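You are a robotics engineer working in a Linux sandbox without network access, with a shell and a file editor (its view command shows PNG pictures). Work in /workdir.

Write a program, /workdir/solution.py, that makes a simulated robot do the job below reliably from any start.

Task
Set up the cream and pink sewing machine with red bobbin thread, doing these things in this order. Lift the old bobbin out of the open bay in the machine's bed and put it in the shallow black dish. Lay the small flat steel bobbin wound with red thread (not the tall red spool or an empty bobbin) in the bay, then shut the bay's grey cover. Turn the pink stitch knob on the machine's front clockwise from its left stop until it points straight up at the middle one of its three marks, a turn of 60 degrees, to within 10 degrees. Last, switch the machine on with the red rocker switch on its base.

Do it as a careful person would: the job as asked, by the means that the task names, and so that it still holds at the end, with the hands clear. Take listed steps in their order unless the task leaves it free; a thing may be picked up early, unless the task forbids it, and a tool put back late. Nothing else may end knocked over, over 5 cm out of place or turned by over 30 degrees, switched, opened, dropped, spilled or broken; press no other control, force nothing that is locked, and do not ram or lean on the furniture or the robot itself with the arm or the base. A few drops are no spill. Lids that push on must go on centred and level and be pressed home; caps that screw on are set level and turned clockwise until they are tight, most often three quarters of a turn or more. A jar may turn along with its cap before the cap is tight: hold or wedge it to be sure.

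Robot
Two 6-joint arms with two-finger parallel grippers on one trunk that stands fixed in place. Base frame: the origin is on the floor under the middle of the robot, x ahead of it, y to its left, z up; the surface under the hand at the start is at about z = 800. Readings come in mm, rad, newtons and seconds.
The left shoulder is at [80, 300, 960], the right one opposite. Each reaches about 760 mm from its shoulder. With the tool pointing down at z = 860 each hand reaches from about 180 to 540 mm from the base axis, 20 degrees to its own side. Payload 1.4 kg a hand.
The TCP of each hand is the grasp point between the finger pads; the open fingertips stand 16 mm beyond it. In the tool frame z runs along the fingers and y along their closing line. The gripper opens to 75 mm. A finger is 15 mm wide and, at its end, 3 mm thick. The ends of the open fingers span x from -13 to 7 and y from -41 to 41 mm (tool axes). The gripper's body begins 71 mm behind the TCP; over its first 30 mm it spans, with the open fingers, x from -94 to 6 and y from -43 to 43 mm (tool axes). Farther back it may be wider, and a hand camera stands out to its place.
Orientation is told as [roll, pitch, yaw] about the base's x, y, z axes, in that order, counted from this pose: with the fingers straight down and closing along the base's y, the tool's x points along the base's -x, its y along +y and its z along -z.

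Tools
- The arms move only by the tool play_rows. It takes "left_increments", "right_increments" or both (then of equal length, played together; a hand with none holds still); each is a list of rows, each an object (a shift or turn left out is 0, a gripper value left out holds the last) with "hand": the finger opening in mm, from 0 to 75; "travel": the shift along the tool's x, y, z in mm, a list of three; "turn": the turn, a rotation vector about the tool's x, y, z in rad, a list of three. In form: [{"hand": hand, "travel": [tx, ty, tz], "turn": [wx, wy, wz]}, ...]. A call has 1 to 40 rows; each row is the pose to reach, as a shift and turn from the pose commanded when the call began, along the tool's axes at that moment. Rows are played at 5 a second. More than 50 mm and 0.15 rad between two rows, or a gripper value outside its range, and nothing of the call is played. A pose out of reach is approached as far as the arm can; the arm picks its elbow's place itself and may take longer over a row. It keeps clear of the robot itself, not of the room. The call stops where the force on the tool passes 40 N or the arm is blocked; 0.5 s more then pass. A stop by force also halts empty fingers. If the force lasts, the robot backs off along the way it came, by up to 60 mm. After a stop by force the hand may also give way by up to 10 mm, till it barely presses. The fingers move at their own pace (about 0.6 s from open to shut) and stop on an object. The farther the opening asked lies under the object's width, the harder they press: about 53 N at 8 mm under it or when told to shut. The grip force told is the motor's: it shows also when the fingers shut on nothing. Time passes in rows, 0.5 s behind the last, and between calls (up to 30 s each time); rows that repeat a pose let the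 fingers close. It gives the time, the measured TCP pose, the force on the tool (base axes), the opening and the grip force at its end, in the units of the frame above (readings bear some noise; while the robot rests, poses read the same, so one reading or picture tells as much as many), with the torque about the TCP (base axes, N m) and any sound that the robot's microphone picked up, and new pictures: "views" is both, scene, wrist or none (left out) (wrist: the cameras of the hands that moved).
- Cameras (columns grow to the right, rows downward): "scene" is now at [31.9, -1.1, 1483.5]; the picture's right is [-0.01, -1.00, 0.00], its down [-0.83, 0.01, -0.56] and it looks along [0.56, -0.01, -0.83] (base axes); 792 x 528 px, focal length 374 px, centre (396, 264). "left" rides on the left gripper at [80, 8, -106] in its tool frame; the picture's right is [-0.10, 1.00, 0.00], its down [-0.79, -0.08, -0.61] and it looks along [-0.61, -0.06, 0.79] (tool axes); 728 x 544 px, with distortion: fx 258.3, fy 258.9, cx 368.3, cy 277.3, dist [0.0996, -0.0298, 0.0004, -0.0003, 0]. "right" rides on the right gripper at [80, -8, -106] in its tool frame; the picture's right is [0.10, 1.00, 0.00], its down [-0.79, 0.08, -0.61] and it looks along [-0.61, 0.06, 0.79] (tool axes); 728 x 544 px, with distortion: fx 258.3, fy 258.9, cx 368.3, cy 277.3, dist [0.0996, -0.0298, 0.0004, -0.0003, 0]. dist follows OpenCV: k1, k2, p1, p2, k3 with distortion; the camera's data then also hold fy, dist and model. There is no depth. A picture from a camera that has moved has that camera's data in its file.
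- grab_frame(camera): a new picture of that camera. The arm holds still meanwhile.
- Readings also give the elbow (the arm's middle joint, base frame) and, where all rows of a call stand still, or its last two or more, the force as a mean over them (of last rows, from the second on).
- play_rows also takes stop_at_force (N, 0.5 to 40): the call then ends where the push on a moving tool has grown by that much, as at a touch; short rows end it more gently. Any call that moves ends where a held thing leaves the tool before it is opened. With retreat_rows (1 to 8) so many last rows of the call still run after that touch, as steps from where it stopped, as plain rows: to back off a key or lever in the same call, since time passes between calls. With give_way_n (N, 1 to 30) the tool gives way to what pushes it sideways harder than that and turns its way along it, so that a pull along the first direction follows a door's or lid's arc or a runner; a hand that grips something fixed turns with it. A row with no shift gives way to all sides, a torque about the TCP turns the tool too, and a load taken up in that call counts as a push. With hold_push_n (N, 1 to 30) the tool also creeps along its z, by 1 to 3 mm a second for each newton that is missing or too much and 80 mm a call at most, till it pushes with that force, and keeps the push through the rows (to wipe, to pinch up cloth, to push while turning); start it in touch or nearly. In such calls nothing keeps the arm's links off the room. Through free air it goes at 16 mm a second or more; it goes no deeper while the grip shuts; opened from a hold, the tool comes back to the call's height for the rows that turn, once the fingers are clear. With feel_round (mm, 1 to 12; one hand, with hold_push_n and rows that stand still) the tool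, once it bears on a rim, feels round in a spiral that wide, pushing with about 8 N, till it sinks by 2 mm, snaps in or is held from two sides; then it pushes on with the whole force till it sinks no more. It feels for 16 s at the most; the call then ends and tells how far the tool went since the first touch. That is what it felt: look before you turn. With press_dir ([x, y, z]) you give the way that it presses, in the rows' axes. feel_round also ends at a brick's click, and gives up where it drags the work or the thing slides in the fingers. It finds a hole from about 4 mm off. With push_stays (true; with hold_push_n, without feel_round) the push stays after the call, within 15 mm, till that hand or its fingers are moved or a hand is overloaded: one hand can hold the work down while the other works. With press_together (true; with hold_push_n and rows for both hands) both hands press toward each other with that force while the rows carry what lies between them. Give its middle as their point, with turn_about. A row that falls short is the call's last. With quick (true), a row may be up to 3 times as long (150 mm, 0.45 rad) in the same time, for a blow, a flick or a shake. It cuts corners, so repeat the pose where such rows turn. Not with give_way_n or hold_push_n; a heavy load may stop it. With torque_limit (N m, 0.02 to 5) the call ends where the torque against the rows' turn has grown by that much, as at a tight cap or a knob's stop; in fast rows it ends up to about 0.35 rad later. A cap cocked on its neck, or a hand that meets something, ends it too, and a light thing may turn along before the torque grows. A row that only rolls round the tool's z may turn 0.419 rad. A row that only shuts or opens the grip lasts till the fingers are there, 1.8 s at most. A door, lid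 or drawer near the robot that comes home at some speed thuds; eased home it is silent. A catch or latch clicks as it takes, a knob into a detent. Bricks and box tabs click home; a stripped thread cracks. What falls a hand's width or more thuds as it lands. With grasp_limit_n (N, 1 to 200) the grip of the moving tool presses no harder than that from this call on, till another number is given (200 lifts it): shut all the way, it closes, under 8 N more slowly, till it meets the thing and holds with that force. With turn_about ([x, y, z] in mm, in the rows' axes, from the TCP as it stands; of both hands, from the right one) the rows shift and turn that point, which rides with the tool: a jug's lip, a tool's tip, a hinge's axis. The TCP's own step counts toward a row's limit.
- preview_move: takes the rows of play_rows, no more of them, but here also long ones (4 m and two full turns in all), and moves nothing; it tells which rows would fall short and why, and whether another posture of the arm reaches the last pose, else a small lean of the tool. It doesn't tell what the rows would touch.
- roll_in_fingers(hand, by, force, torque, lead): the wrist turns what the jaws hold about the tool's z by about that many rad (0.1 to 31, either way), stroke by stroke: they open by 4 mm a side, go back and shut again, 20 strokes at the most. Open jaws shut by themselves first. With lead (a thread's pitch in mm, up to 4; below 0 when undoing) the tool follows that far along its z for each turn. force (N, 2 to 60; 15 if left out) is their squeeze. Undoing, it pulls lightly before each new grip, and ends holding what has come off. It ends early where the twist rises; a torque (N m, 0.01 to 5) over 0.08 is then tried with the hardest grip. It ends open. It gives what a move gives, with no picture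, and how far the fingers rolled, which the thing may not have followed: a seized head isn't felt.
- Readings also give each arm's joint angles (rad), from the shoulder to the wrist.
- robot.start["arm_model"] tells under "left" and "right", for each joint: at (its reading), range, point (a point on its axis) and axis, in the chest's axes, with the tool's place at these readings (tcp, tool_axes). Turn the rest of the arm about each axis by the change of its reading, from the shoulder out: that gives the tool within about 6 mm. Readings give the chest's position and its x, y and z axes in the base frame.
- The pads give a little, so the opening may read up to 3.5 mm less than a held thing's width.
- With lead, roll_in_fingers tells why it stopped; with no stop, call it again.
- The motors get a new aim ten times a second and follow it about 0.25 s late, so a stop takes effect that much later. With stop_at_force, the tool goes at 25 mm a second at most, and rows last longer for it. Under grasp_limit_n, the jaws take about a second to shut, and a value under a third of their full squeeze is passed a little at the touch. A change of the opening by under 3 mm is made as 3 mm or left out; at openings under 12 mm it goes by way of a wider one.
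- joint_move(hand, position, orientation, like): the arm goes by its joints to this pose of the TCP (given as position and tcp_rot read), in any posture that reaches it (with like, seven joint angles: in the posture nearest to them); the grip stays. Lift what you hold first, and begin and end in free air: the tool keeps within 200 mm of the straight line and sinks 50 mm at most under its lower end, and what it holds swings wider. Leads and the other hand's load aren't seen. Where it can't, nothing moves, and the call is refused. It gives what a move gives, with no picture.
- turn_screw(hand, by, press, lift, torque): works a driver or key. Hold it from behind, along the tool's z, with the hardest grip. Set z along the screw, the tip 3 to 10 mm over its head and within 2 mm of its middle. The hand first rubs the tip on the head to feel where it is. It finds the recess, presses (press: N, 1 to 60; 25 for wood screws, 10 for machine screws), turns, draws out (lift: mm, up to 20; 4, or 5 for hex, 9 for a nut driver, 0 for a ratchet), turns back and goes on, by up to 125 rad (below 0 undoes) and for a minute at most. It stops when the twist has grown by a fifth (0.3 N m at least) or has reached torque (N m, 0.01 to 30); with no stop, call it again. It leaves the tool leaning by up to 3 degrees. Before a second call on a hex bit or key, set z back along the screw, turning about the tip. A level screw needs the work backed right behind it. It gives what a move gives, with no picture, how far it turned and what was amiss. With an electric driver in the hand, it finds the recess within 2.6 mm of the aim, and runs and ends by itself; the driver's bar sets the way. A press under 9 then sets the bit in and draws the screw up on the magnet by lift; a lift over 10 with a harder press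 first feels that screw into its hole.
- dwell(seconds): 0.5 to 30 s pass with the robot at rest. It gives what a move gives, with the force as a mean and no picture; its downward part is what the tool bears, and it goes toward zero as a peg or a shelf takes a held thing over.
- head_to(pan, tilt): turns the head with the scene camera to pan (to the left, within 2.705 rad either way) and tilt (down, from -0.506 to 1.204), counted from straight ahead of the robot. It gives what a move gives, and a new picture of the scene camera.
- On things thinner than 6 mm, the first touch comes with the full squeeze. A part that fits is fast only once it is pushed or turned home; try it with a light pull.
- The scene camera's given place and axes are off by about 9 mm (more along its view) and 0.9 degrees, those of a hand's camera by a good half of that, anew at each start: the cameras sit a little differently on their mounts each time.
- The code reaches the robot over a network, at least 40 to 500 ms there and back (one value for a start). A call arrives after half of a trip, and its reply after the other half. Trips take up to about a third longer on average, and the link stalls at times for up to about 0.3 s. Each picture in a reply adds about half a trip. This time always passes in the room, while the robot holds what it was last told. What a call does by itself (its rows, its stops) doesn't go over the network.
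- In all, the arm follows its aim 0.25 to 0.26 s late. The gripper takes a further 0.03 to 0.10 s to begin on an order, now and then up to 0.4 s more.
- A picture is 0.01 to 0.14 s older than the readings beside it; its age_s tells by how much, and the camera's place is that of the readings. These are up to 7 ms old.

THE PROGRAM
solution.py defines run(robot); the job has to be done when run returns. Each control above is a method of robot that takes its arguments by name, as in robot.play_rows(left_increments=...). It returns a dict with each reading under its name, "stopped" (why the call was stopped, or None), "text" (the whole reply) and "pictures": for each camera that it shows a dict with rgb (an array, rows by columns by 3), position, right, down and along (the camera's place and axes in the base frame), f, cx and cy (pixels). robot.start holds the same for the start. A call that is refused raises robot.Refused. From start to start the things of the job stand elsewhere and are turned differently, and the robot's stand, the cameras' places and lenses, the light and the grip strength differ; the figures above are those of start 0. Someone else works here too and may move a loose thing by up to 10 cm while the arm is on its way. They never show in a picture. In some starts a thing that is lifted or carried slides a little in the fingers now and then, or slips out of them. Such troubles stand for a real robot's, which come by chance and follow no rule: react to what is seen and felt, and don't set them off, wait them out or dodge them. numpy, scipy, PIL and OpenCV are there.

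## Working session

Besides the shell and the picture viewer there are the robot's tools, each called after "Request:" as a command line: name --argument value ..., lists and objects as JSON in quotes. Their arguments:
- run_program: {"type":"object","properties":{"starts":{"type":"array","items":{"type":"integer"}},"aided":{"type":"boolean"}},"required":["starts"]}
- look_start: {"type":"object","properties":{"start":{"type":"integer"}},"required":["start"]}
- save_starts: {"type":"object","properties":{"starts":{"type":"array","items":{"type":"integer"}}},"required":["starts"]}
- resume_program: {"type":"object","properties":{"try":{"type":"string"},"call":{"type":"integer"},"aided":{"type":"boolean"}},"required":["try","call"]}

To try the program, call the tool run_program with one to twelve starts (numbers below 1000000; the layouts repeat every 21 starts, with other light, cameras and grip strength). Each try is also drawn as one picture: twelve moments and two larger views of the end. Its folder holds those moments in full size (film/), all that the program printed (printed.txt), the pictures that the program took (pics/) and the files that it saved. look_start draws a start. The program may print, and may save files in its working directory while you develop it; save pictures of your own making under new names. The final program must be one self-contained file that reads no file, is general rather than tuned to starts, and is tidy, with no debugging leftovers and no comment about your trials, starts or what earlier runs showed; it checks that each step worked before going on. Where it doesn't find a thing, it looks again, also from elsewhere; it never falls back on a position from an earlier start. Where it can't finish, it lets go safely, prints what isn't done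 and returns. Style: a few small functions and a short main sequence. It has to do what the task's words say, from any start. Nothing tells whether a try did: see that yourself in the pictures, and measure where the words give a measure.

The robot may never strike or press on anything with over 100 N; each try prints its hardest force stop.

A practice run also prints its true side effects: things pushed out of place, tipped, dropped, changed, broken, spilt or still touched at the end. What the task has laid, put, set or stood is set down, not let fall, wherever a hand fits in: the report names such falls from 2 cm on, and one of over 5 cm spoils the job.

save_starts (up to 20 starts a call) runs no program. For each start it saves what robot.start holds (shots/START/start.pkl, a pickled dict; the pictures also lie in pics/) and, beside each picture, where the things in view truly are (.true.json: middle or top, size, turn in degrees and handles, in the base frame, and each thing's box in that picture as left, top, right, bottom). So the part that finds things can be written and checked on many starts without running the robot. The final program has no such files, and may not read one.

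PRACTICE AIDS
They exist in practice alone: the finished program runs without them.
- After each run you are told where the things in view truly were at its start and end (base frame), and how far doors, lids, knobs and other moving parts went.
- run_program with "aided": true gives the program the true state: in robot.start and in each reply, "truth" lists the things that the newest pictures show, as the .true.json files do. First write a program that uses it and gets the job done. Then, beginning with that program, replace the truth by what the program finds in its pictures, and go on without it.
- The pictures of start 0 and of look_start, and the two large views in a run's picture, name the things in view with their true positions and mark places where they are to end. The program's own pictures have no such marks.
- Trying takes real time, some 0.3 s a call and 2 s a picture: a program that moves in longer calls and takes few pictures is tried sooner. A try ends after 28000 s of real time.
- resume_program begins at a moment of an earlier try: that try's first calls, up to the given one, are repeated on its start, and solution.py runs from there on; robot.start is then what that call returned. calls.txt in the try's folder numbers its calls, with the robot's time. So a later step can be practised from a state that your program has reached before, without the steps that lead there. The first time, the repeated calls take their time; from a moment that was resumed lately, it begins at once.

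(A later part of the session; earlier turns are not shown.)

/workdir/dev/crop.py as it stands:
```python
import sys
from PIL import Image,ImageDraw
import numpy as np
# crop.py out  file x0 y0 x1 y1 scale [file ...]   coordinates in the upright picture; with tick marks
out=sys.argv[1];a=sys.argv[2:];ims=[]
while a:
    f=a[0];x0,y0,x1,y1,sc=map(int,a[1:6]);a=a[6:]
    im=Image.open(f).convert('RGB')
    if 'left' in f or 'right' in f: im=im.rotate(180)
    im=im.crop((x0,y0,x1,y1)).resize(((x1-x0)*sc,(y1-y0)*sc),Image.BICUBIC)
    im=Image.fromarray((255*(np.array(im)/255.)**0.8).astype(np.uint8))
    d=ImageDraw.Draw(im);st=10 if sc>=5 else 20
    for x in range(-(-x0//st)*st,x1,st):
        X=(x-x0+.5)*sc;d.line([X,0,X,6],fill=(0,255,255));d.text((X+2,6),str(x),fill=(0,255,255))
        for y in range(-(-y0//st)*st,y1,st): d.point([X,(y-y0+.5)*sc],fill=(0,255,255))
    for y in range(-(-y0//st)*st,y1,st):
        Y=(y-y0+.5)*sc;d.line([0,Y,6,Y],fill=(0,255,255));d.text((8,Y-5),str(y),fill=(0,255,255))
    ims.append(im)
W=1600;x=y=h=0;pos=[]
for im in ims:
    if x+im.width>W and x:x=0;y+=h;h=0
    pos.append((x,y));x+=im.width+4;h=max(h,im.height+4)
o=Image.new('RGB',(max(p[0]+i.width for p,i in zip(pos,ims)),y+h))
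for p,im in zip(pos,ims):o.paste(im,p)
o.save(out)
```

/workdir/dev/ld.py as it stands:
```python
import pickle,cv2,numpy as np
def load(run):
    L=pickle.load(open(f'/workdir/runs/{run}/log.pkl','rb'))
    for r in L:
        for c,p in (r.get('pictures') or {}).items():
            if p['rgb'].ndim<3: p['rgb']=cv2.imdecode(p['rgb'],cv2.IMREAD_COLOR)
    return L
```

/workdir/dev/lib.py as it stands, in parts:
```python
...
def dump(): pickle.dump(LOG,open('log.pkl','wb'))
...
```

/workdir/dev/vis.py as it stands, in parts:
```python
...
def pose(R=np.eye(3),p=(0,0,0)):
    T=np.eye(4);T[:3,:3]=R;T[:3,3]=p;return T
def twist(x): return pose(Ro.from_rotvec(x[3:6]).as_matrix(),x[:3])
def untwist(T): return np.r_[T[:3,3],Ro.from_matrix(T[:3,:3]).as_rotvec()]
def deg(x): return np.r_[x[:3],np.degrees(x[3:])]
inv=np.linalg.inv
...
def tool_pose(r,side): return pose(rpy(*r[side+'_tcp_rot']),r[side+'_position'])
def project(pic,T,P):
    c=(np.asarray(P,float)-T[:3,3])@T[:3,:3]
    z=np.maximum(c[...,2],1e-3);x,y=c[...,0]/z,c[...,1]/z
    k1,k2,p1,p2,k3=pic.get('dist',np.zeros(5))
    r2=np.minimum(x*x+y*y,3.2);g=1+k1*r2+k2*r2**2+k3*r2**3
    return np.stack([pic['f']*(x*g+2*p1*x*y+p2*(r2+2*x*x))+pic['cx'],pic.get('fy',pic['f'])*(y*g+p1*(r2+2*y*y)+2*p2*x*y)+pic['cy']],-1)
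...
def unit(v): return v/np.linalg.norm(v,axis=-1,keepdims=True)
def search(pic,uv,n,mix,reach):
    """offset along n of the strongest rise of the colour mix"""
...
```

```bash
cd /workdir/dev; cat > handfit.py <<'E'
from hand import *
# vertices for a finger at gap 0 (y>=0): outer tip,kink,shoulder ; inner far tip, bend, root
V=np.array([[5.4,1.7,14],[5,5.7,-12.4],[3,22,-48],[0,0,14],[-14,0,12],[-48,0,-25.]])
NOM={s:twist(np.mean([untwist(v[2]) for v in views if v[4]==s],0)) for s in('left','right')}
print({s:deg(untwist(T)) for s,T in NOM.items()})
def samples(V,gap):
    P=[];Q=[]
    for s in(1,-1):
        W=(V+[0,gap/2,0])*[1,s,1]
        segs=[(1,0,6,.15,.9),(2,1,8,.15,.9)]+([(4,5,8,.1,.85),(3,4,2,.3,.7)] if gap>25 else [])
        for a,b,n,t0,t1 in segs:
            t=np.linspace(t0,t1,n)[:,None];P.append(W[a]+t*(W[b]-W[a]));Q.append(P[-1]+s*unit(W[b]-W[a]))
        P.append([(W[0]+W[3])/2]);Q.append(P[-1]+np.array([0,-1.,0]))
    return np.concatenate(P),np.concatenate(Q)
def detect(pic,T,P,Q,reach):
    uv=project(pic,T,P);t=unit(project(pic,T,Q)-uv);n=t[:,::-1]*[-1,1]
    off,st=search(pic,uv,n,np.ones((len(P),3))/3,reach)
    return uv+off[:,None]*n,n,st
keys=sorted({v[0] for v in views});X={k:np.zeros(6) for k in keys}
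SIG=np.r_[[4]*3,[.008]*3]
def show(v,name):
    k,pic,_,gap,side=v;T=NOM[side]@twist(X[k]);P,Q=samples(V,gap);e,n,st=detect(pic,T,P,Q,2)
    im=cv2.resize(pic['rgb'][:,:,::-1],None,fx=3,fy=3,interpolation=cv2.INTER_CUBIC)
    for a,b,c in zip(project(pic,T,P),e,n):
        cv2.line(im,tuple(np.int32(a*3+1)),tuple(np.int32((a+2*c)*3+1)),(0,255,0));cv2.circle(im,tuple(np.int32(b*3+1)),1,(0,0,255),-1)
    return im[200*3:420*3,150*3:580*3][::-1,::-1]
if __name__=='__main__':
  for it,reach in enumerate([16,12,8,5,3,2,2,2]):
    D=[]
    for k,pic,_,gap,side in views:
        P,Q=samples(V,gap);D.append(detect(pic,NOM[side]@twist(X[k]),P,Q,reach))
    def res(V,k,x):
        o=[x/SIG*.3]
        for (kk,pic,_,gap,side),(e,n,st) in zip(views,D):
            if kk==k:o.append(((project(pic,NOM[side]@twist(x),samples(V,gap)[0])-e)*n).sum(1)*(st>.08))
        return np.concatenate(o)
    if it<3:
        for k in keys: X[k]=least_squares(lambda x:res(V,k,x),X[k],loss='cauchy',f_scale=reach/4,x_scale=SIG).x
    else:
      for _ in range(2):
        rows=[];r=[]
        for i,k in enumerate(keys):
            r0=res(V,k,X[k]);J=np.zeros((len(r0),18+6*len(keys)))
            for j in range(18):
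                d=np.zeros(18);d[j]=.01;J[:,j]=(res(V+d.reshape(6,3),k,X[k])-r0)/.01
            for j in range(6):
                d=np.zeros(6);d[j]=SIG[j]*.01;J[:,18+6*i+j]=(res(V,k,X[k]+d)-r0)/d[j]
            w=1/np.sqrt(1+(r0/.5)**2);w[:6]=1;rows.append(J*w[:,None]);r.append(r0*w)
        J=np.vstack(rows);r=np.concatenate(r);H=J.T@J;H[range(18),range(18)]+=.05
        d=-np.linalg.solve(H,J.T@r);V=V+d[:18].reshape(6,3)
        for i,k in enumerate(keys):X[k]=X[k]+d[18+6*i:24+6*i]
    print(it,np.median(np.abs(np.concatenate([res(V,k,X[k])[6:] for k in keys]))))
  print(V);A=np.array([deg(X[k]) for k in keys]);print(A.mean(0),A.std(0));print(A[:8])
  pickle.dump((V,X,NOM),open('hand.pkl','wb'))
  vs=[v for v in views if v[0]=='004_start2left']
  cv2.imwrite('a.png',np.vstack([show(vs[1],''),show(vs[5],'')]))
E
time python3 handfit.py; python3 -c "
import pickle
for s in range(6):
    p=pickle.load(open(f'/workdir/shots/{s}/start.pkl','rb'))['pictures']['scene'];print(p['f'],p['cx'],p['cy'],p.get('dist'))"
```

```text
{'left': array([  79.31,    7.74, -106.49,  -28.45,  -31.34,   91.77]), 'right': array([  79.29,   -7.75, -106.68,  -30.56,  -27.71,   81.11])}
0 0.4792349900622509
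1 0.4893085491716144
2 0.44777669338742454
3 0.15252795526691248
4 0.11903210857640632
5 0.10979527203072723
6 0.11067774357011163
7 0.10737495204352471
[[  5.31   3.5   11.47]
 [  6.63   6.66 -12.37]
 [  7.68  18.81 -44.33]
 [  6.49   0.64  18.53]
 [ -7.66  -0.22  15.74]
 [-44.38   1.54 -26.86]]
[-0.    0.1  -0.    0.02  0.06 -0.01] [3.2  2.8  5.5  0.38 0.39 0.39]
[[-0.07 -1.05 -3.56  0.16  0.29  0.02]
 [-0.41 -5.79  6.93  0.01 -0.36 -0.63]
 [-2.33  0.53 -5.52 -0.19  0.28 -0.11]
 [ 2.16  1.24 -2.14  0.68 -0.24  0.17]
 [ 1.51 -0.61 -4.67  0.23 -0.14  0.3 ]
 [ 3.02  3.14  3.86  0.44  0.08  0.16]
 [-0.62  0.04 -9.8   0.58  1.07  0.05]
 [-1.64 -2.26 -2.71  0.83 -0.22  0.27]]
374.0 396.0 264.0 None
410.3 396.0 264.0 None
349.5 396.0 264.0 None
315.7 396.0 264.0 None
340.1 396.0 264.0 None
360.7 396.0 264.0 None
real	0m9.374s
user	0m10.021s
sys	0m0.668s
```

View /workdir/dev/a.png

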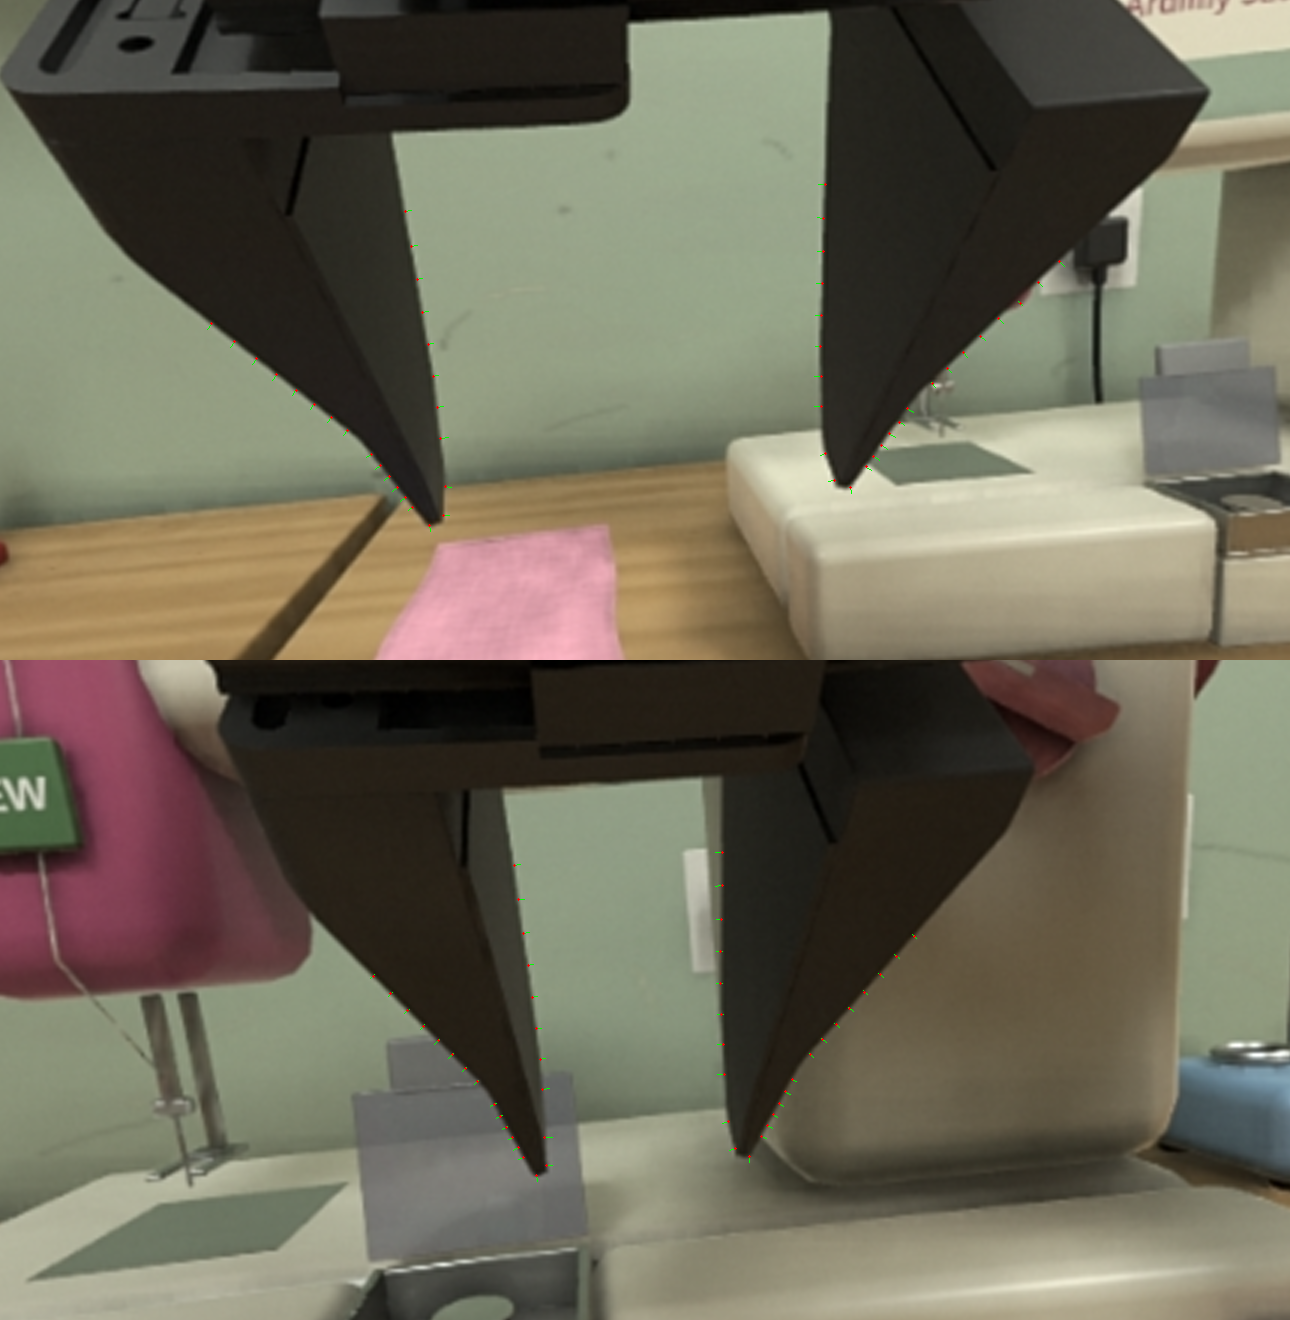

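```bash
cd /workdir/dev; cat > mviews.py <<'E'
from vis import *
from ld import load
V,X,NOM=pickle.load(open('hand.pkl','rb'))
def mviews(runs=['003_start3','004_start0','004_start2','004_start8']):
    out=[]
    for run in runs:
        L=load(run);bay=[t['top'] for t in L[0]['truth'] if t['name']=='bobbin bay'][0]
        M=pose(p=[bay[0],bay[1],0])
        for r in L[1:]:
            for side in('left','right'):
                p=(r.get('pictures') or {}).get(side)
                if p is None: continue
                mount=NOM[side]@twist(X[run+side])
                out.append(dict(run=run,tag=r['tag'],side=side,pic=p,mount=mount,read=inv(M)@tool_pose(r,side),gap=r[side+'_finger_gap'],q=r[side+'_joint angles'],M=M))
    return out
E
cat > t1.py <<'E'
from mviews import *
vs=mviews()
for i,v in enumerate(vs): print(i,v['run'][4:],v['tag'],end=' | ')
for v in vs:
    if v['run']=='004_start2' and v['tag'] in('e','k0'):
        hsv=cv2.cvtColor(v['pic']['rgb'],cv2.COLOR_RGB2HSV)
        print(727-project(v['pic'],v['read']@v['mount'],[[-31,-180,830],[18,-150,990],[35,102,990],[0,0,854]])[:,0],543-project(v['pic'],v['read']@v['mount'],[[-31,-180,830],[18,-150,990],[35,102,990],[0,0,854]])[:,1])
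E
python3 t1.py; cd ..;P=runs/004_start2/pics; python3 dev/crop.py dev/a.png $P/021_right.png 20 110 500 520 3
```

```text
0 start3 a | 1 start3 b | 2 start3 c | 3 start3 d | 4 start3 side | 5 start3 side2 | 6 start3 k1 | 7 start3 k2 | 8 start3 s1 | 9 start3 s2 | 10 start0 a | 11 start0 b | 12 start0 c | 13 start0 d | 14 start0 e | 15 start0 f | 16 start0 g | 17 start0 h | 18 start0 i | 19 start0 side | 20 start0 side | 21 start0 side | 22 start0 k0 | 23 start0 k1 | 24 start0 k2 | 25 start0 k3 | 26 start0 s1 | 27 start0 s2 | 28 start2 a | 29 start2 b | 30 start2 c | 31 start2 d | 32 start2 e | 33 start2 f | 34 start2 g | 35 start2 h | 36 start2 i | 37 start2 side | 38 start2 side | 39 start2 side | 40 start2 k0 | 41 start2 k1 | 42 start2 k2 | 43 start2 k3 | 44 start2 s1 | 45 start2 s2 | 46 start8 a | 47 start8 b | 48 start8 c | 49 start8 d | 50 start8 e | 51 start8 f | 52 start8 g | 53 start8 h | 54 start8 i | 55 start8 side | 56 start8 side | 57 start8 side | 58 start8 k0 | 59 start8 k1 | 60 start8 k2 | 61 start8 k3 | 62 start8 s1 | 63 start8 s2 | [561.43 483.28 136.38 293.73] [380.73 147.08 163.56 345.85]
[393.64 368.26 113.6  174.12] [485.61 251.13 233.11 399.7 ]
```

View /workdir/dev/a.png

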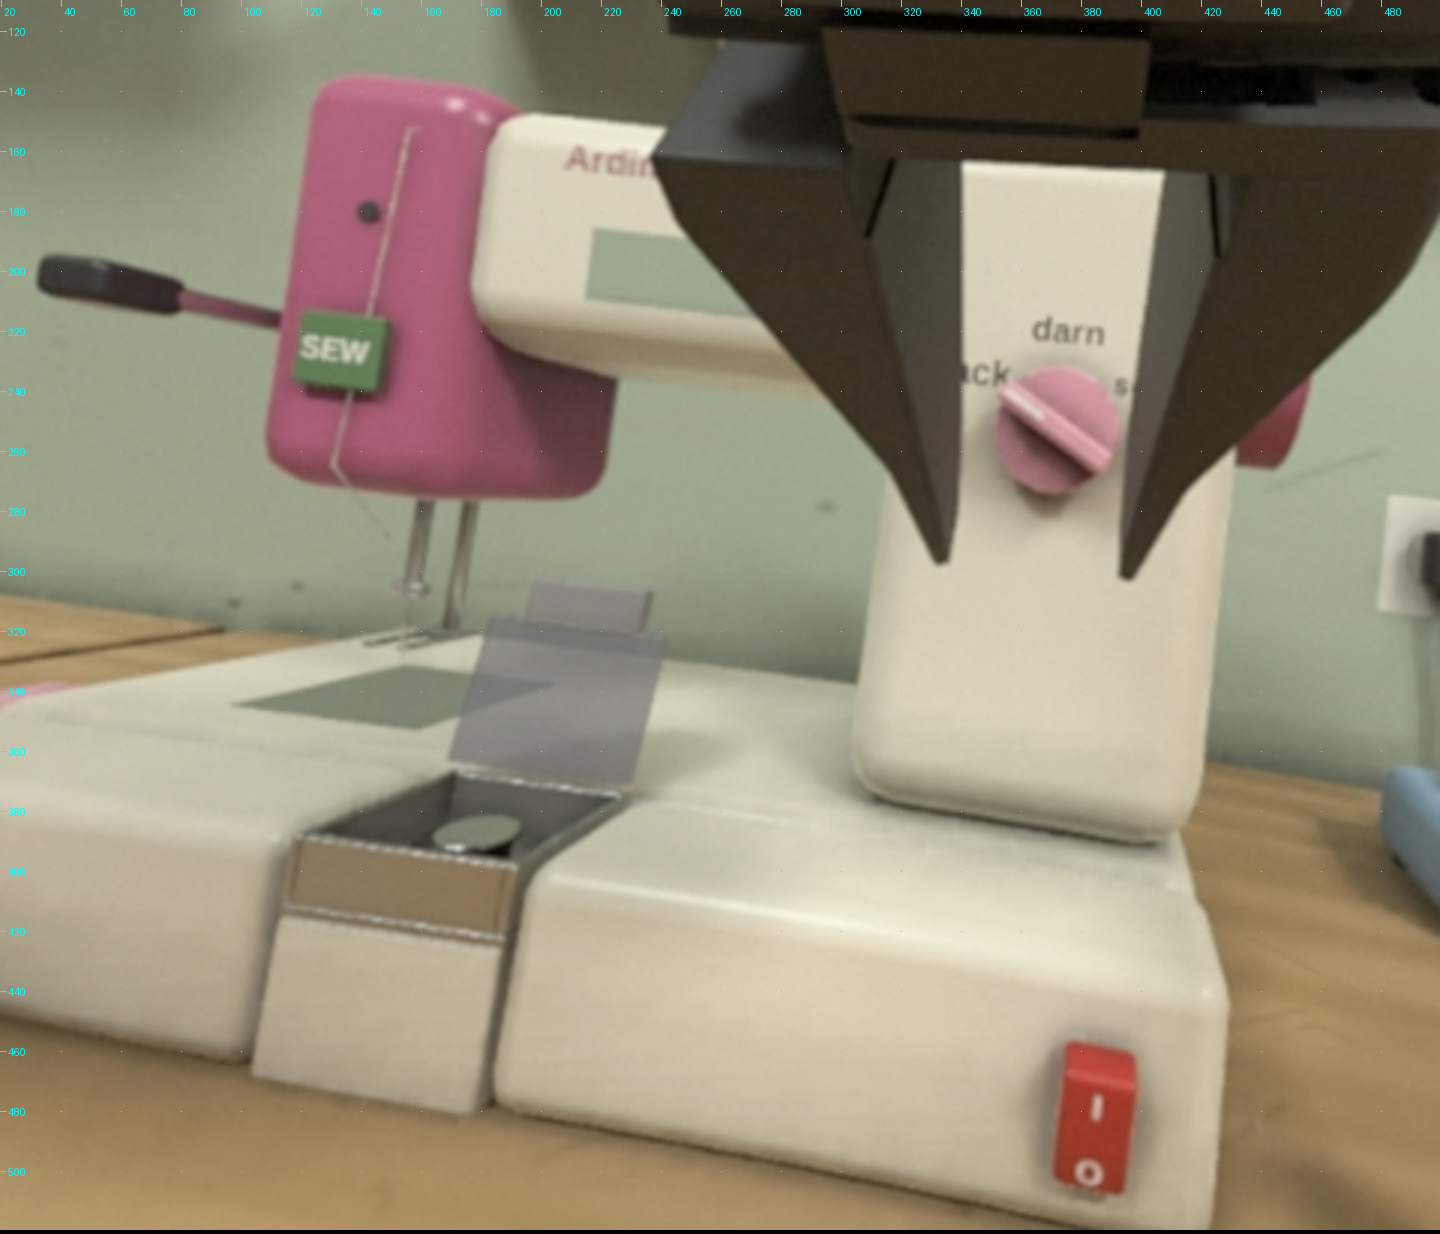

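```bash
cd /workdir/dev; cat > t1.py <<'E'
from mviews import *
v=mviews()[40];pic=v['pic']
U=lambda p:[727,543]-np.array(p,float)
P=[[-31,-180,829],[22,-150,990],[35,102,990],[0,0,854.5]];uv=U([(385,486),(372,253),(131,228),(178.5,387.5)])
s=least_squares(lambda x:np.r_[(project(pic,v['read']@twist(x)@v['mount'],P)-uv).ravel(),x/np.r_[[10]*3,[.06]*3]],np.zeros(6));print(deg(s.x),s.fun)
T=v['read']@twist(s.x)@v['mount'];print(T[:3,3])
def bp(n,x,*ps,ax=0):
    d=ray(pic,T,U(ps));print(n,(T[:3,3]+d*((x-T[ax,3])/d[:,ax])[:,None]).round(1).tolist())
bp('block',-24,(104,468),(177,480),(114,415),(187,425),(117,389),(192,397))
bp('base',-25,(186,478),(421,517),(428,446),(196,404),(20,449))
bp('key',35,(120,213),(146,215),(117,237),(144,240))
bp('head',45,(124,142),(108,255),(122,270),(140,134))
bp('pillar',35,(304,362),(420,375),(430,270),(360,383))
bp('disp',45,(217,186),(215,209),(197,148),(200,228))
bp('knob',22,(372,232),(352,253),(392,253))
bp('sw',-32,(374,463),(398,467),(371,503),(394,507))
bp('rim',860,(117,389),(192,397),(171,367),(228,374),ax=2)
bp('plate',860,(97,344),(159,352),(203,338),(155,332),ax=2)
bp('cover',30,(182,315),(242,322),(197,303),(237,307))
E
python3 t1.py
```

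```text
[ 3.43 -2.09 -3.05 -0.31 -0.98 -2.92] [-0.32 -0.06  0.81 -0.1  -0.19  0.61 -0.17 -0.32  0.34 -0.21 -0.31 -0.09 -0.29 -0.85]
[-222.89 -163.24  966.28]
block [[-24.0, 29.1, 802.4], [-24.0, -28.8, 802.8], [-24.0, 28.7, 840.8], [-24.0, -29.1, 841.2], [-24.0, 30.2, 859.7], [-24.0, -29.1, 861.3]]
base [[-25.0, -36.0, 806.0], [-25.0, -206.1, 810.7], [-25.0, -207.0, 855.4], [-25.0, -33.8, 857.3], [-25.0, 100.1, 804.8]]
key [[35.0, 116.0, 1003.6], [35.0, 88.5, 1004.5], [35.0, 115.3, 978.4], [35.0, 86.7, 978.5]]
head [[45.0, 133.5, 1082.4], [45.0, 132.7, 958.6], [45.0, 114.9, 944.5], [45.0, 116.8, 1092.9]]
pillar [[35.0, -95.6, 876.9], [35.0, -208.0, 881.6], [35.0, -207.9, 981.0], [35.0, -152.8, 865.4]]
disp [[45.0, 25.4, 1045.8], [45.0, 24.4, 1020.8], [45.0, 52.2, 1084.2], [45.0, 37.9, 998.7]]
knob [[22.0, -148.4, 1010.1], [22.0, -131.7, 988.1], [22.0, -169.5, 992.2]]
sw [[-32.0, -170.9, 842.2], [-32.0, -187.1, 842.8], [-32.0, -171.6, 817.8], [-32.0, -186.8, 818.5]]
rim [[-24.5, 29.7, 860.0], [-21.6, -27.5, 860.0], [24.7, 29.1, 860.0], [25.4, -26.6, 860.0]]
plate [[57.9, 141.5, 860.0], [57.3, 70.5, 860.0], [123.6, 69.3, 860.0], [124.4, 136.9, 860.0]]
cover [[30.0, 31.3, 908.4], [30.0, -29.8, 908.6], [30.0, 18.3, 921.8], [30.0, -22.5, 922.5]]
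```

```bash
cd /workdir/dev; cat > mfit.py <<'E'
from mviews import *
PINK=(1,-1,0);GREEN=(-1,1,0);CREAM=(0,-.3,1.3);BRIGHT=(.9,-.2,0);GREY=(-1,.3,0)
PAR=dict(kx=35,kyl=115,kyr=89,kzt=1002,kzb=978,
 hx=40,hxb=140,hl=134,hb=945,ht=1095,hr=14,
 px=30,pxb=160,pl=-92,pr=-210,pt=1105,prad=15,
 ax=45,axb=130,ab=1005,at=1090,arad=15,
 dx=45,dl=25,dr=-45,dt=1045,db=1020,
 nx=22,nr=19,ny=-150,nz=990,
 sx=-32,sl=-171,sr=-189,st=843,sb=817,sxt=-33,sxb=-29,
 bx=-25,bl=200,br=-210,bb=800,brad=8,
 cx=-24,cw=29,cb=800,ct=840,
 wr=35,wz=1030,wy=-235,wx=95)
def model(p):
    S=[];N=[]
    def side(name,o,v,a,b,xf,xb,r,mix,n):
        for t in np.linspace(a,b,n):
            y,z=(v,t) if o[0] else (t,v)
            S.append([y,z,*o,xf,xb,r,*mix]);N.append(name)
    L,R,T,B=(1,0),(-1,0),(0,1),(0,-1)
    side('keyL',L,p['kyl'],983,997,p['kx'],40,1,GREEN,4);side('keyR',R,p['kyr'],983,997,p['kx'],40,1,GREEN,4)
    side('keyT',T,p['kzt'],93,111,p['kx'],40,1,GREEN,4);side('keyB',B,p['kzb'],93,111,p['kx'],40,1,GREEN,4)
    side('headL',L,p['hl'],962,1078,p['hx'],p['hxb'],p['hr'],PINK,10);side('headB',B,p['hb'],88,118,p['hx'],p['hxb'],p['hr'],PINK,5);side('headT',T,p['ht'],88,118,p['hx'],p['hxb'],p['hr'],PINK,4)
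    side('pilL',L,p['pl'],900,985,p['px'],p['pxb'],p['prad'],BRIGHT,8);side('pilR',R,p['pr'],885,985,p['px'],p['pxb'],p['prad'],BRIGHT,10);side('pilT',T,p['pt'],-190,-150,p['px'],p['pxb'],p['prad'],BRIGHT,5)
    side('armB',B,p['ab'],-70,40,p['ax'],p['axb'],p['arad'],BRIGHT,6);side('armT',T,p['at'],-70,50,p['ax'],p['axb'],p['arad'],BRIGHT,6)
    side('dispL',L,p['dl'],1025,1040,p['dx'],p['dx'],0,GREY,3);side('dispR',R,p['dr'],1025,1040,p['dx'],p['dx'],0,GREY,3)
    side('dispT',T,p['dt'],-35,18,p['dx'],p['dx'],0,GREY,5);side('dispB',B,p['db'],-35,18,p['dx'],p['dx'],0,GREY,5)
    for a in np.radians(np.arange(0,360,20)):
        o=np.array([np.cos(a),np.sin(a)]);S.append([*(o*p['nr']+[p['ny'],p['nz']]),*o,p['nx'],30,1,*PINK]);N.append('knob')
    side('swL',L,p['sl'],821,839,p['sx'],-25,1,PINK,5);side('swR',R,p['sr'],821,839,p['sx'],-25,1,PINK,5)
    side('swT',T,p['st'],-185,-175,p['sxt'],-25,1,PINK,3);side('swB',B,p['sb'],-185,-175,p['sxb'],-25,1,PINK,3)
    side('baseB',B,p['bb'],42,188,p['bx'],0,p['brad'],CREAM,10);side('baseB',B,p['bb'],-195,-42,p['bx'],0,p['brad'],CREAM,10)
    side('baseL',L,p['bl'],812,845,p['bx'],195,p['brad'],CREAM,5);side('baseR',R,p['br'],812,845,p['bx'],195,p['brad'],CREAM,5)
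    side('blockB',B,p['cb'],-24,24,p['cx'],0,0,CREAM,8);side('blockT',T,p['ct'],-24,24,p['cx'],p['cx'],0,CREAM,8)
    side('blockL',L,p['cw'],806,836,p['cx'],p['cx'],0,(.33,.33,.33),6);side('blockR',R,-p['cw'],806,836,p['cx'],p['cx'],0,(.33,.33,.33),6)
    return np.array(S,float),np.array(N)
def contour(S,eye):
    r=S[:,6:7];o=np.c_[np.zeros(len(S)),S[:,2:4]];t=np.cross(o,[1,0,0])
    P=np.c_[S[:,4],S[:,:2]];seen=((eye-P)*o).sum(1)>0
    P[:,0]=np.where(seen,S[:,5]-r[:,0],S[:,4]+r[:,0]);P=P-r*o
    n=unit(np.cross(t,P-eye));n*=np.sign((n*o).sum(1))[:,None]
    return P+r*n,n
def handmask(v):
    m=np.zeros((544,728),np.uint8);g=v['gap']/2
    for s in(1,-1):
        F=np.array([[7,g+3,17],[-9,g,17],[7,g+27,-50],[7,g+28,-68],[-90,g+28,-68],[-85,g-1,-68],[7,g-1,-68]])*[1,s,1]
        cv2.fillConvexPoly(m,cv2.convexHull(np.int32(project(v['pic'],v['mount'],F))),1)
    Bd=np.array([[x,y,z] for x in(9,-90) for y in(-44,44) for z in(-57,-110)])
    cv2.fillConvexPoly(m,cv2.convexHull(np.int32(project(v['pic'],v['mount'],Bd))),1)
    m=cv2.dilate(m,np.ones((7,7),np.uint8));m[:4]=m[-4:]=m[:,:4]=m[:,-4:]=1
    return m
def detect(v,T,S,reach):
    pic=v['pic'];P,N=contour(S,T[:3,3]);uv=project(pic,T,P)
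    t=unit(project(pic,T,P+np.cross(np.c_[np.zeros(len(S)),S[:,2:4]],[1,0,0]))-uv);n=t[:,::-1]*[-1,1]
    n*=np.sign(((project(pic,T,P+N)-uv)*n).sum(1))[:,None]
    off,st=search(pic,uv,n,-S[:,7:10],reach)
    if 'mask' not in v: v['mask']=handmask(v)
    e=uv+off[:,None]*n
    vis=(v['mask'][np.clip(uv[:,1],0,543).astype(int),np.clip(uv[:,0],0,727).astype(int)]==0)&((P-T[:3,3])@T[:3,2]>30)
    return e,n,vis&(st>.015),vis,st
SIG=np.r_[[8]*3,[.05]*3]
def cam(v,x): return v['read']@twist(x)@v['mount']
def resid(v,x,S,D):
    T=cam(v,x);return ((project(v['pic'],T,contour(S,T[:3,3])[0])-D[0])*D[1]).sum(1)*D[2]
def track(v,x,S,reaches):
    for reach in reaches:
        D=detect(v,cam(v,x),S,reach)
        r0=resid(v,x,S,D);J=np.stack([(resid(v,x+np.eye(6)[j]*SIG[j]*.01,S,D)-r0)*100 for j in range(6)],1)
        d=np.zeros(6);sc=max(reach/4,.5)
        for k in(4,2,1,1):
            w=1/(1+((r0+J@d)/(sc*k))**2)**2/sc**2
            d=-np.linalg.solve(J.T@(J*w[:,None])+np.eye(6)*2,J.T@(w*r0)+2*x/SIG)
        x=x+d*SIG
    r=resid(v,x,S,D)
    return x,(np.exp(-.5*(r/(sc*1.5))**2)*D[2]).sum(),D[3].sum()
def draw(v,x,S,sc=2):
    T=cam(v,x);D=detect(v,T,S,3);uv=project(v['pic'],T,contour(S,T[:3,3])[0])
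    im=cv2.resize(v['pic']['rgb'][:,:,::-1],None,fx=sc,fy=sc,interpolation=cv2.INTER_CUBIC)
    for a,e,ok,vis in zip(uv,D[0],D[2],D[3]):
        if vis:
            g=ok and np.linalg.norm(a-e)<1
            cv2.circle(im,tuple(np.int32((a+.5)*sc)),2,(0,255,0) if g else (255,0,0),-1)
            if ok and not g: cv2.line(im,tuple(np.int32((a+.5)*sc)),tuple(np.int32((e+.5)*sc)),(0,0,255))
    return np.ascontiguousarray(im[::-1,::-1])
if __name__=='__main__':
    vs=[v for v in mviews() if v['tag'] not in('side','side2')]
    S,N=model(PAR);rng=np.random.default_rng(0);XS=[]
    for v in vs:
        best=max((track(v,rng.normal(size=6)*SIG*(.6 if i else 0),S,[24,16,12,8,6,6]) for i in range(14)),key=lambda a:a[1])
        XS.append(best[0]);print(v['run'][4:],v['tag'],deg(best[0]),round(best[1]),best[2])
    pickle.dump(XS,open('xs.pkl','wb'))
    i=[k for k,v in enumerate(vs) if v['run']=='004_start2' and v['tag'] in('e','k0','s1','b')]
    ims=[draw(vs[k],XS[k],S,1) for k in i];cv2.imwrite('a.png',np.vstack([np.hstack(ims[:2]),np.hstack(ims[2:])]))
E
time python3 mfit.py
```

```text
start3 a [9.17 2.71 4.2  0.18 1.54 2.07] 91 118
start3 b [ 2.44  5.7   5.49 -1.39  2.14  3.78] 84 108
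start3 c [ 4.91  3.2   5.28 -1.3   2.25  3.73] 74 107
start3 d [ 6.82  3.12  5.36 -1.11  1.66  3.8 ] 69 106
start3 k1 [10.75 -2.58  1.57  0.56 -0.04 -1.84] 84 100
start3 k2 [12.14 -2.11 -0.41  0.68 -0.68 -1.23] 67 89
start3 s1 [11.43 -1.99  1.44  0.79  0.34 -0.69] 96 119
start3 s2 [ 9.58 -2.79  2.07  0.45  0.74 -0.61] 71 90
start0 a [-0.76 -1.06 -7.16  1.43 -2.83 -2.08] 110 131
start0 b [-4.37 -3.28 -6.63  2.33  0.07 -3.  ] 83 95
start0 c [-0.97 -4.7  -7.58  2.   -0.8  -2.67] 107 133
start0 d [-0.29 -2.52 -7.13  2.22 -1.24 -2.6 ] 74 97
start0 e [ 6.98 -8.07  8.45  1.5  -0.77 -3.09] 39 106
start0 f [ 5.28 -1.02 -4.5   1.83 -1.49 -2.46] 77 103
start0 g [-0.65 -0.42 -5.    2.03 -1.42 -2.54] 77 103
start0 h [ 3.98 -2.   -4.82  2.24 -2.93 -2.34] 67 90
start0 i [ 4.5   0.42 -5.1   2.83 -1.5  -2.87] 69 78
start0 k0 [-0.91  0.11 -5.98  1.53 -1.53 -0.44] 122 148
start0 k1 [  0.35  -0.05 -10.     2.45  -2.37  -0.23] 79 101
start0 k2 [-1.73  0.75 -9.31  1.84 -0.79 -0.27] 64 83
start0 k3 [ 0.17 -0.04 -8.12  0.24 -2.33 -0.46] 47 66
start0 s1 [ 5.15  1.16 -5.16  1.86 -2.82  0.3 ] 95 118
start0 s2 [ 5.49  3.24 -5.26  1.58 -2.79  0.25] 81 100
start2 a [ 6.44  5.88  1.67 -1.62  0.9  -0.55] 84 107
start2 b [-7.01  6.28  2.47 -2.49  0.48  0.37] 80 92
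start2 c [ 1.75  2.43  1.69 -2.4  -0.04  1.  ] 105 129
start2 d [ 3.02  2.85  1.53 -2.26 -0.07  0.7 ] 66 84
start2 e [ 3.63  3.79  4.37 -2.87 -0.64  1.07] 83 113
start2 f [ 4.88  2.58  1.97 -2.2  -0.11  0.58] 67 90
start2 g [ 1.79  3.42  1.02 -2.24  1.3   0.78] 82 118
start2 h [ 6.33  4.18  5.5  -2.36 -1.73  0.76] 59 78
start2 i [ 2.9   7.53  5.06 -1.95 -0.77  0.35] 81 102
start2 k0 [ 1.52 -2.28 -3.29 -0.17 -0.12 -3.17] 117 139
start2 k1 [ 3.08 -1.35 -5.17  0.37 -1.77 -3.46] 80 98
start2 k2 [ 0.79 -0.07 -3.88  0.02 -1.58 -3.45] 57 74
start2 k3 [ 2.46 -2.32 -5.23 -0.79 -1.18 -3.57] 49 66
start2 s1 [ 6.79 -1.37 -2.35 -0.04 -1.24 -2.26] 90 112
start2 s2 [ 7.02 -0.15 -2.59 -0.3  -1.4  -2.27] 76 96
start8 a [ -0.31  -0.18 -10.74   0.76  -4.44  -1.23] 114 136
start8 b [ -5.15  -2.7  -11.17   1.54  -2.61  -1.73] 85 101
start8 c [ -4.97  -5.51 -12.64   1.14  -2.68  -1.48] 110 134
start8 d [  0.08  -3.48 -12.61   1.51  -4.41  -1.64] 82 103
start8 e [ -1.45  -6.16 -10.93   0.59  -3.47  -1.26] 90 121
start8 f [ -3.19  -3.41 -11.15   0.74  -3.31  -1.3 ] 76 102
start8 g [ -3.84  -4.08 -11.68   0.67  -2.98  -1.55] 88 118
start8 h [-0.38 -3.37 -9.39  1.77 -4.55 -1.66] 67 87
start8 i [ 2.36 -8.62 -9.89  1.25 -3.22 -1.77] 88 109
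start8 k0 [ -5.81  10.46 -17.31  -1.62  -4.38  -0.59] 118 141
start8 k1 [ -6.34  -0.76 -16.33   0.19   0.14  -0.15] 45 100
start8 k2 [ -4.28  -4.93 -13.74  -2.41   0.42   0.35] 36 85
start8 k3 [  6.31   1.37 -14.78   2.25   0.72  -1.08] 28 70
start8 s1 [ -2.07  11.65 -15.45  -2.01  -4.97  -0.46] 112 140
start8 s2 [-16.47  13.04 -16.18  -1.32   4.2   -0.37] 63 106
real	0m13.789s
user	0m13.653s
sys	0m0.280s
```

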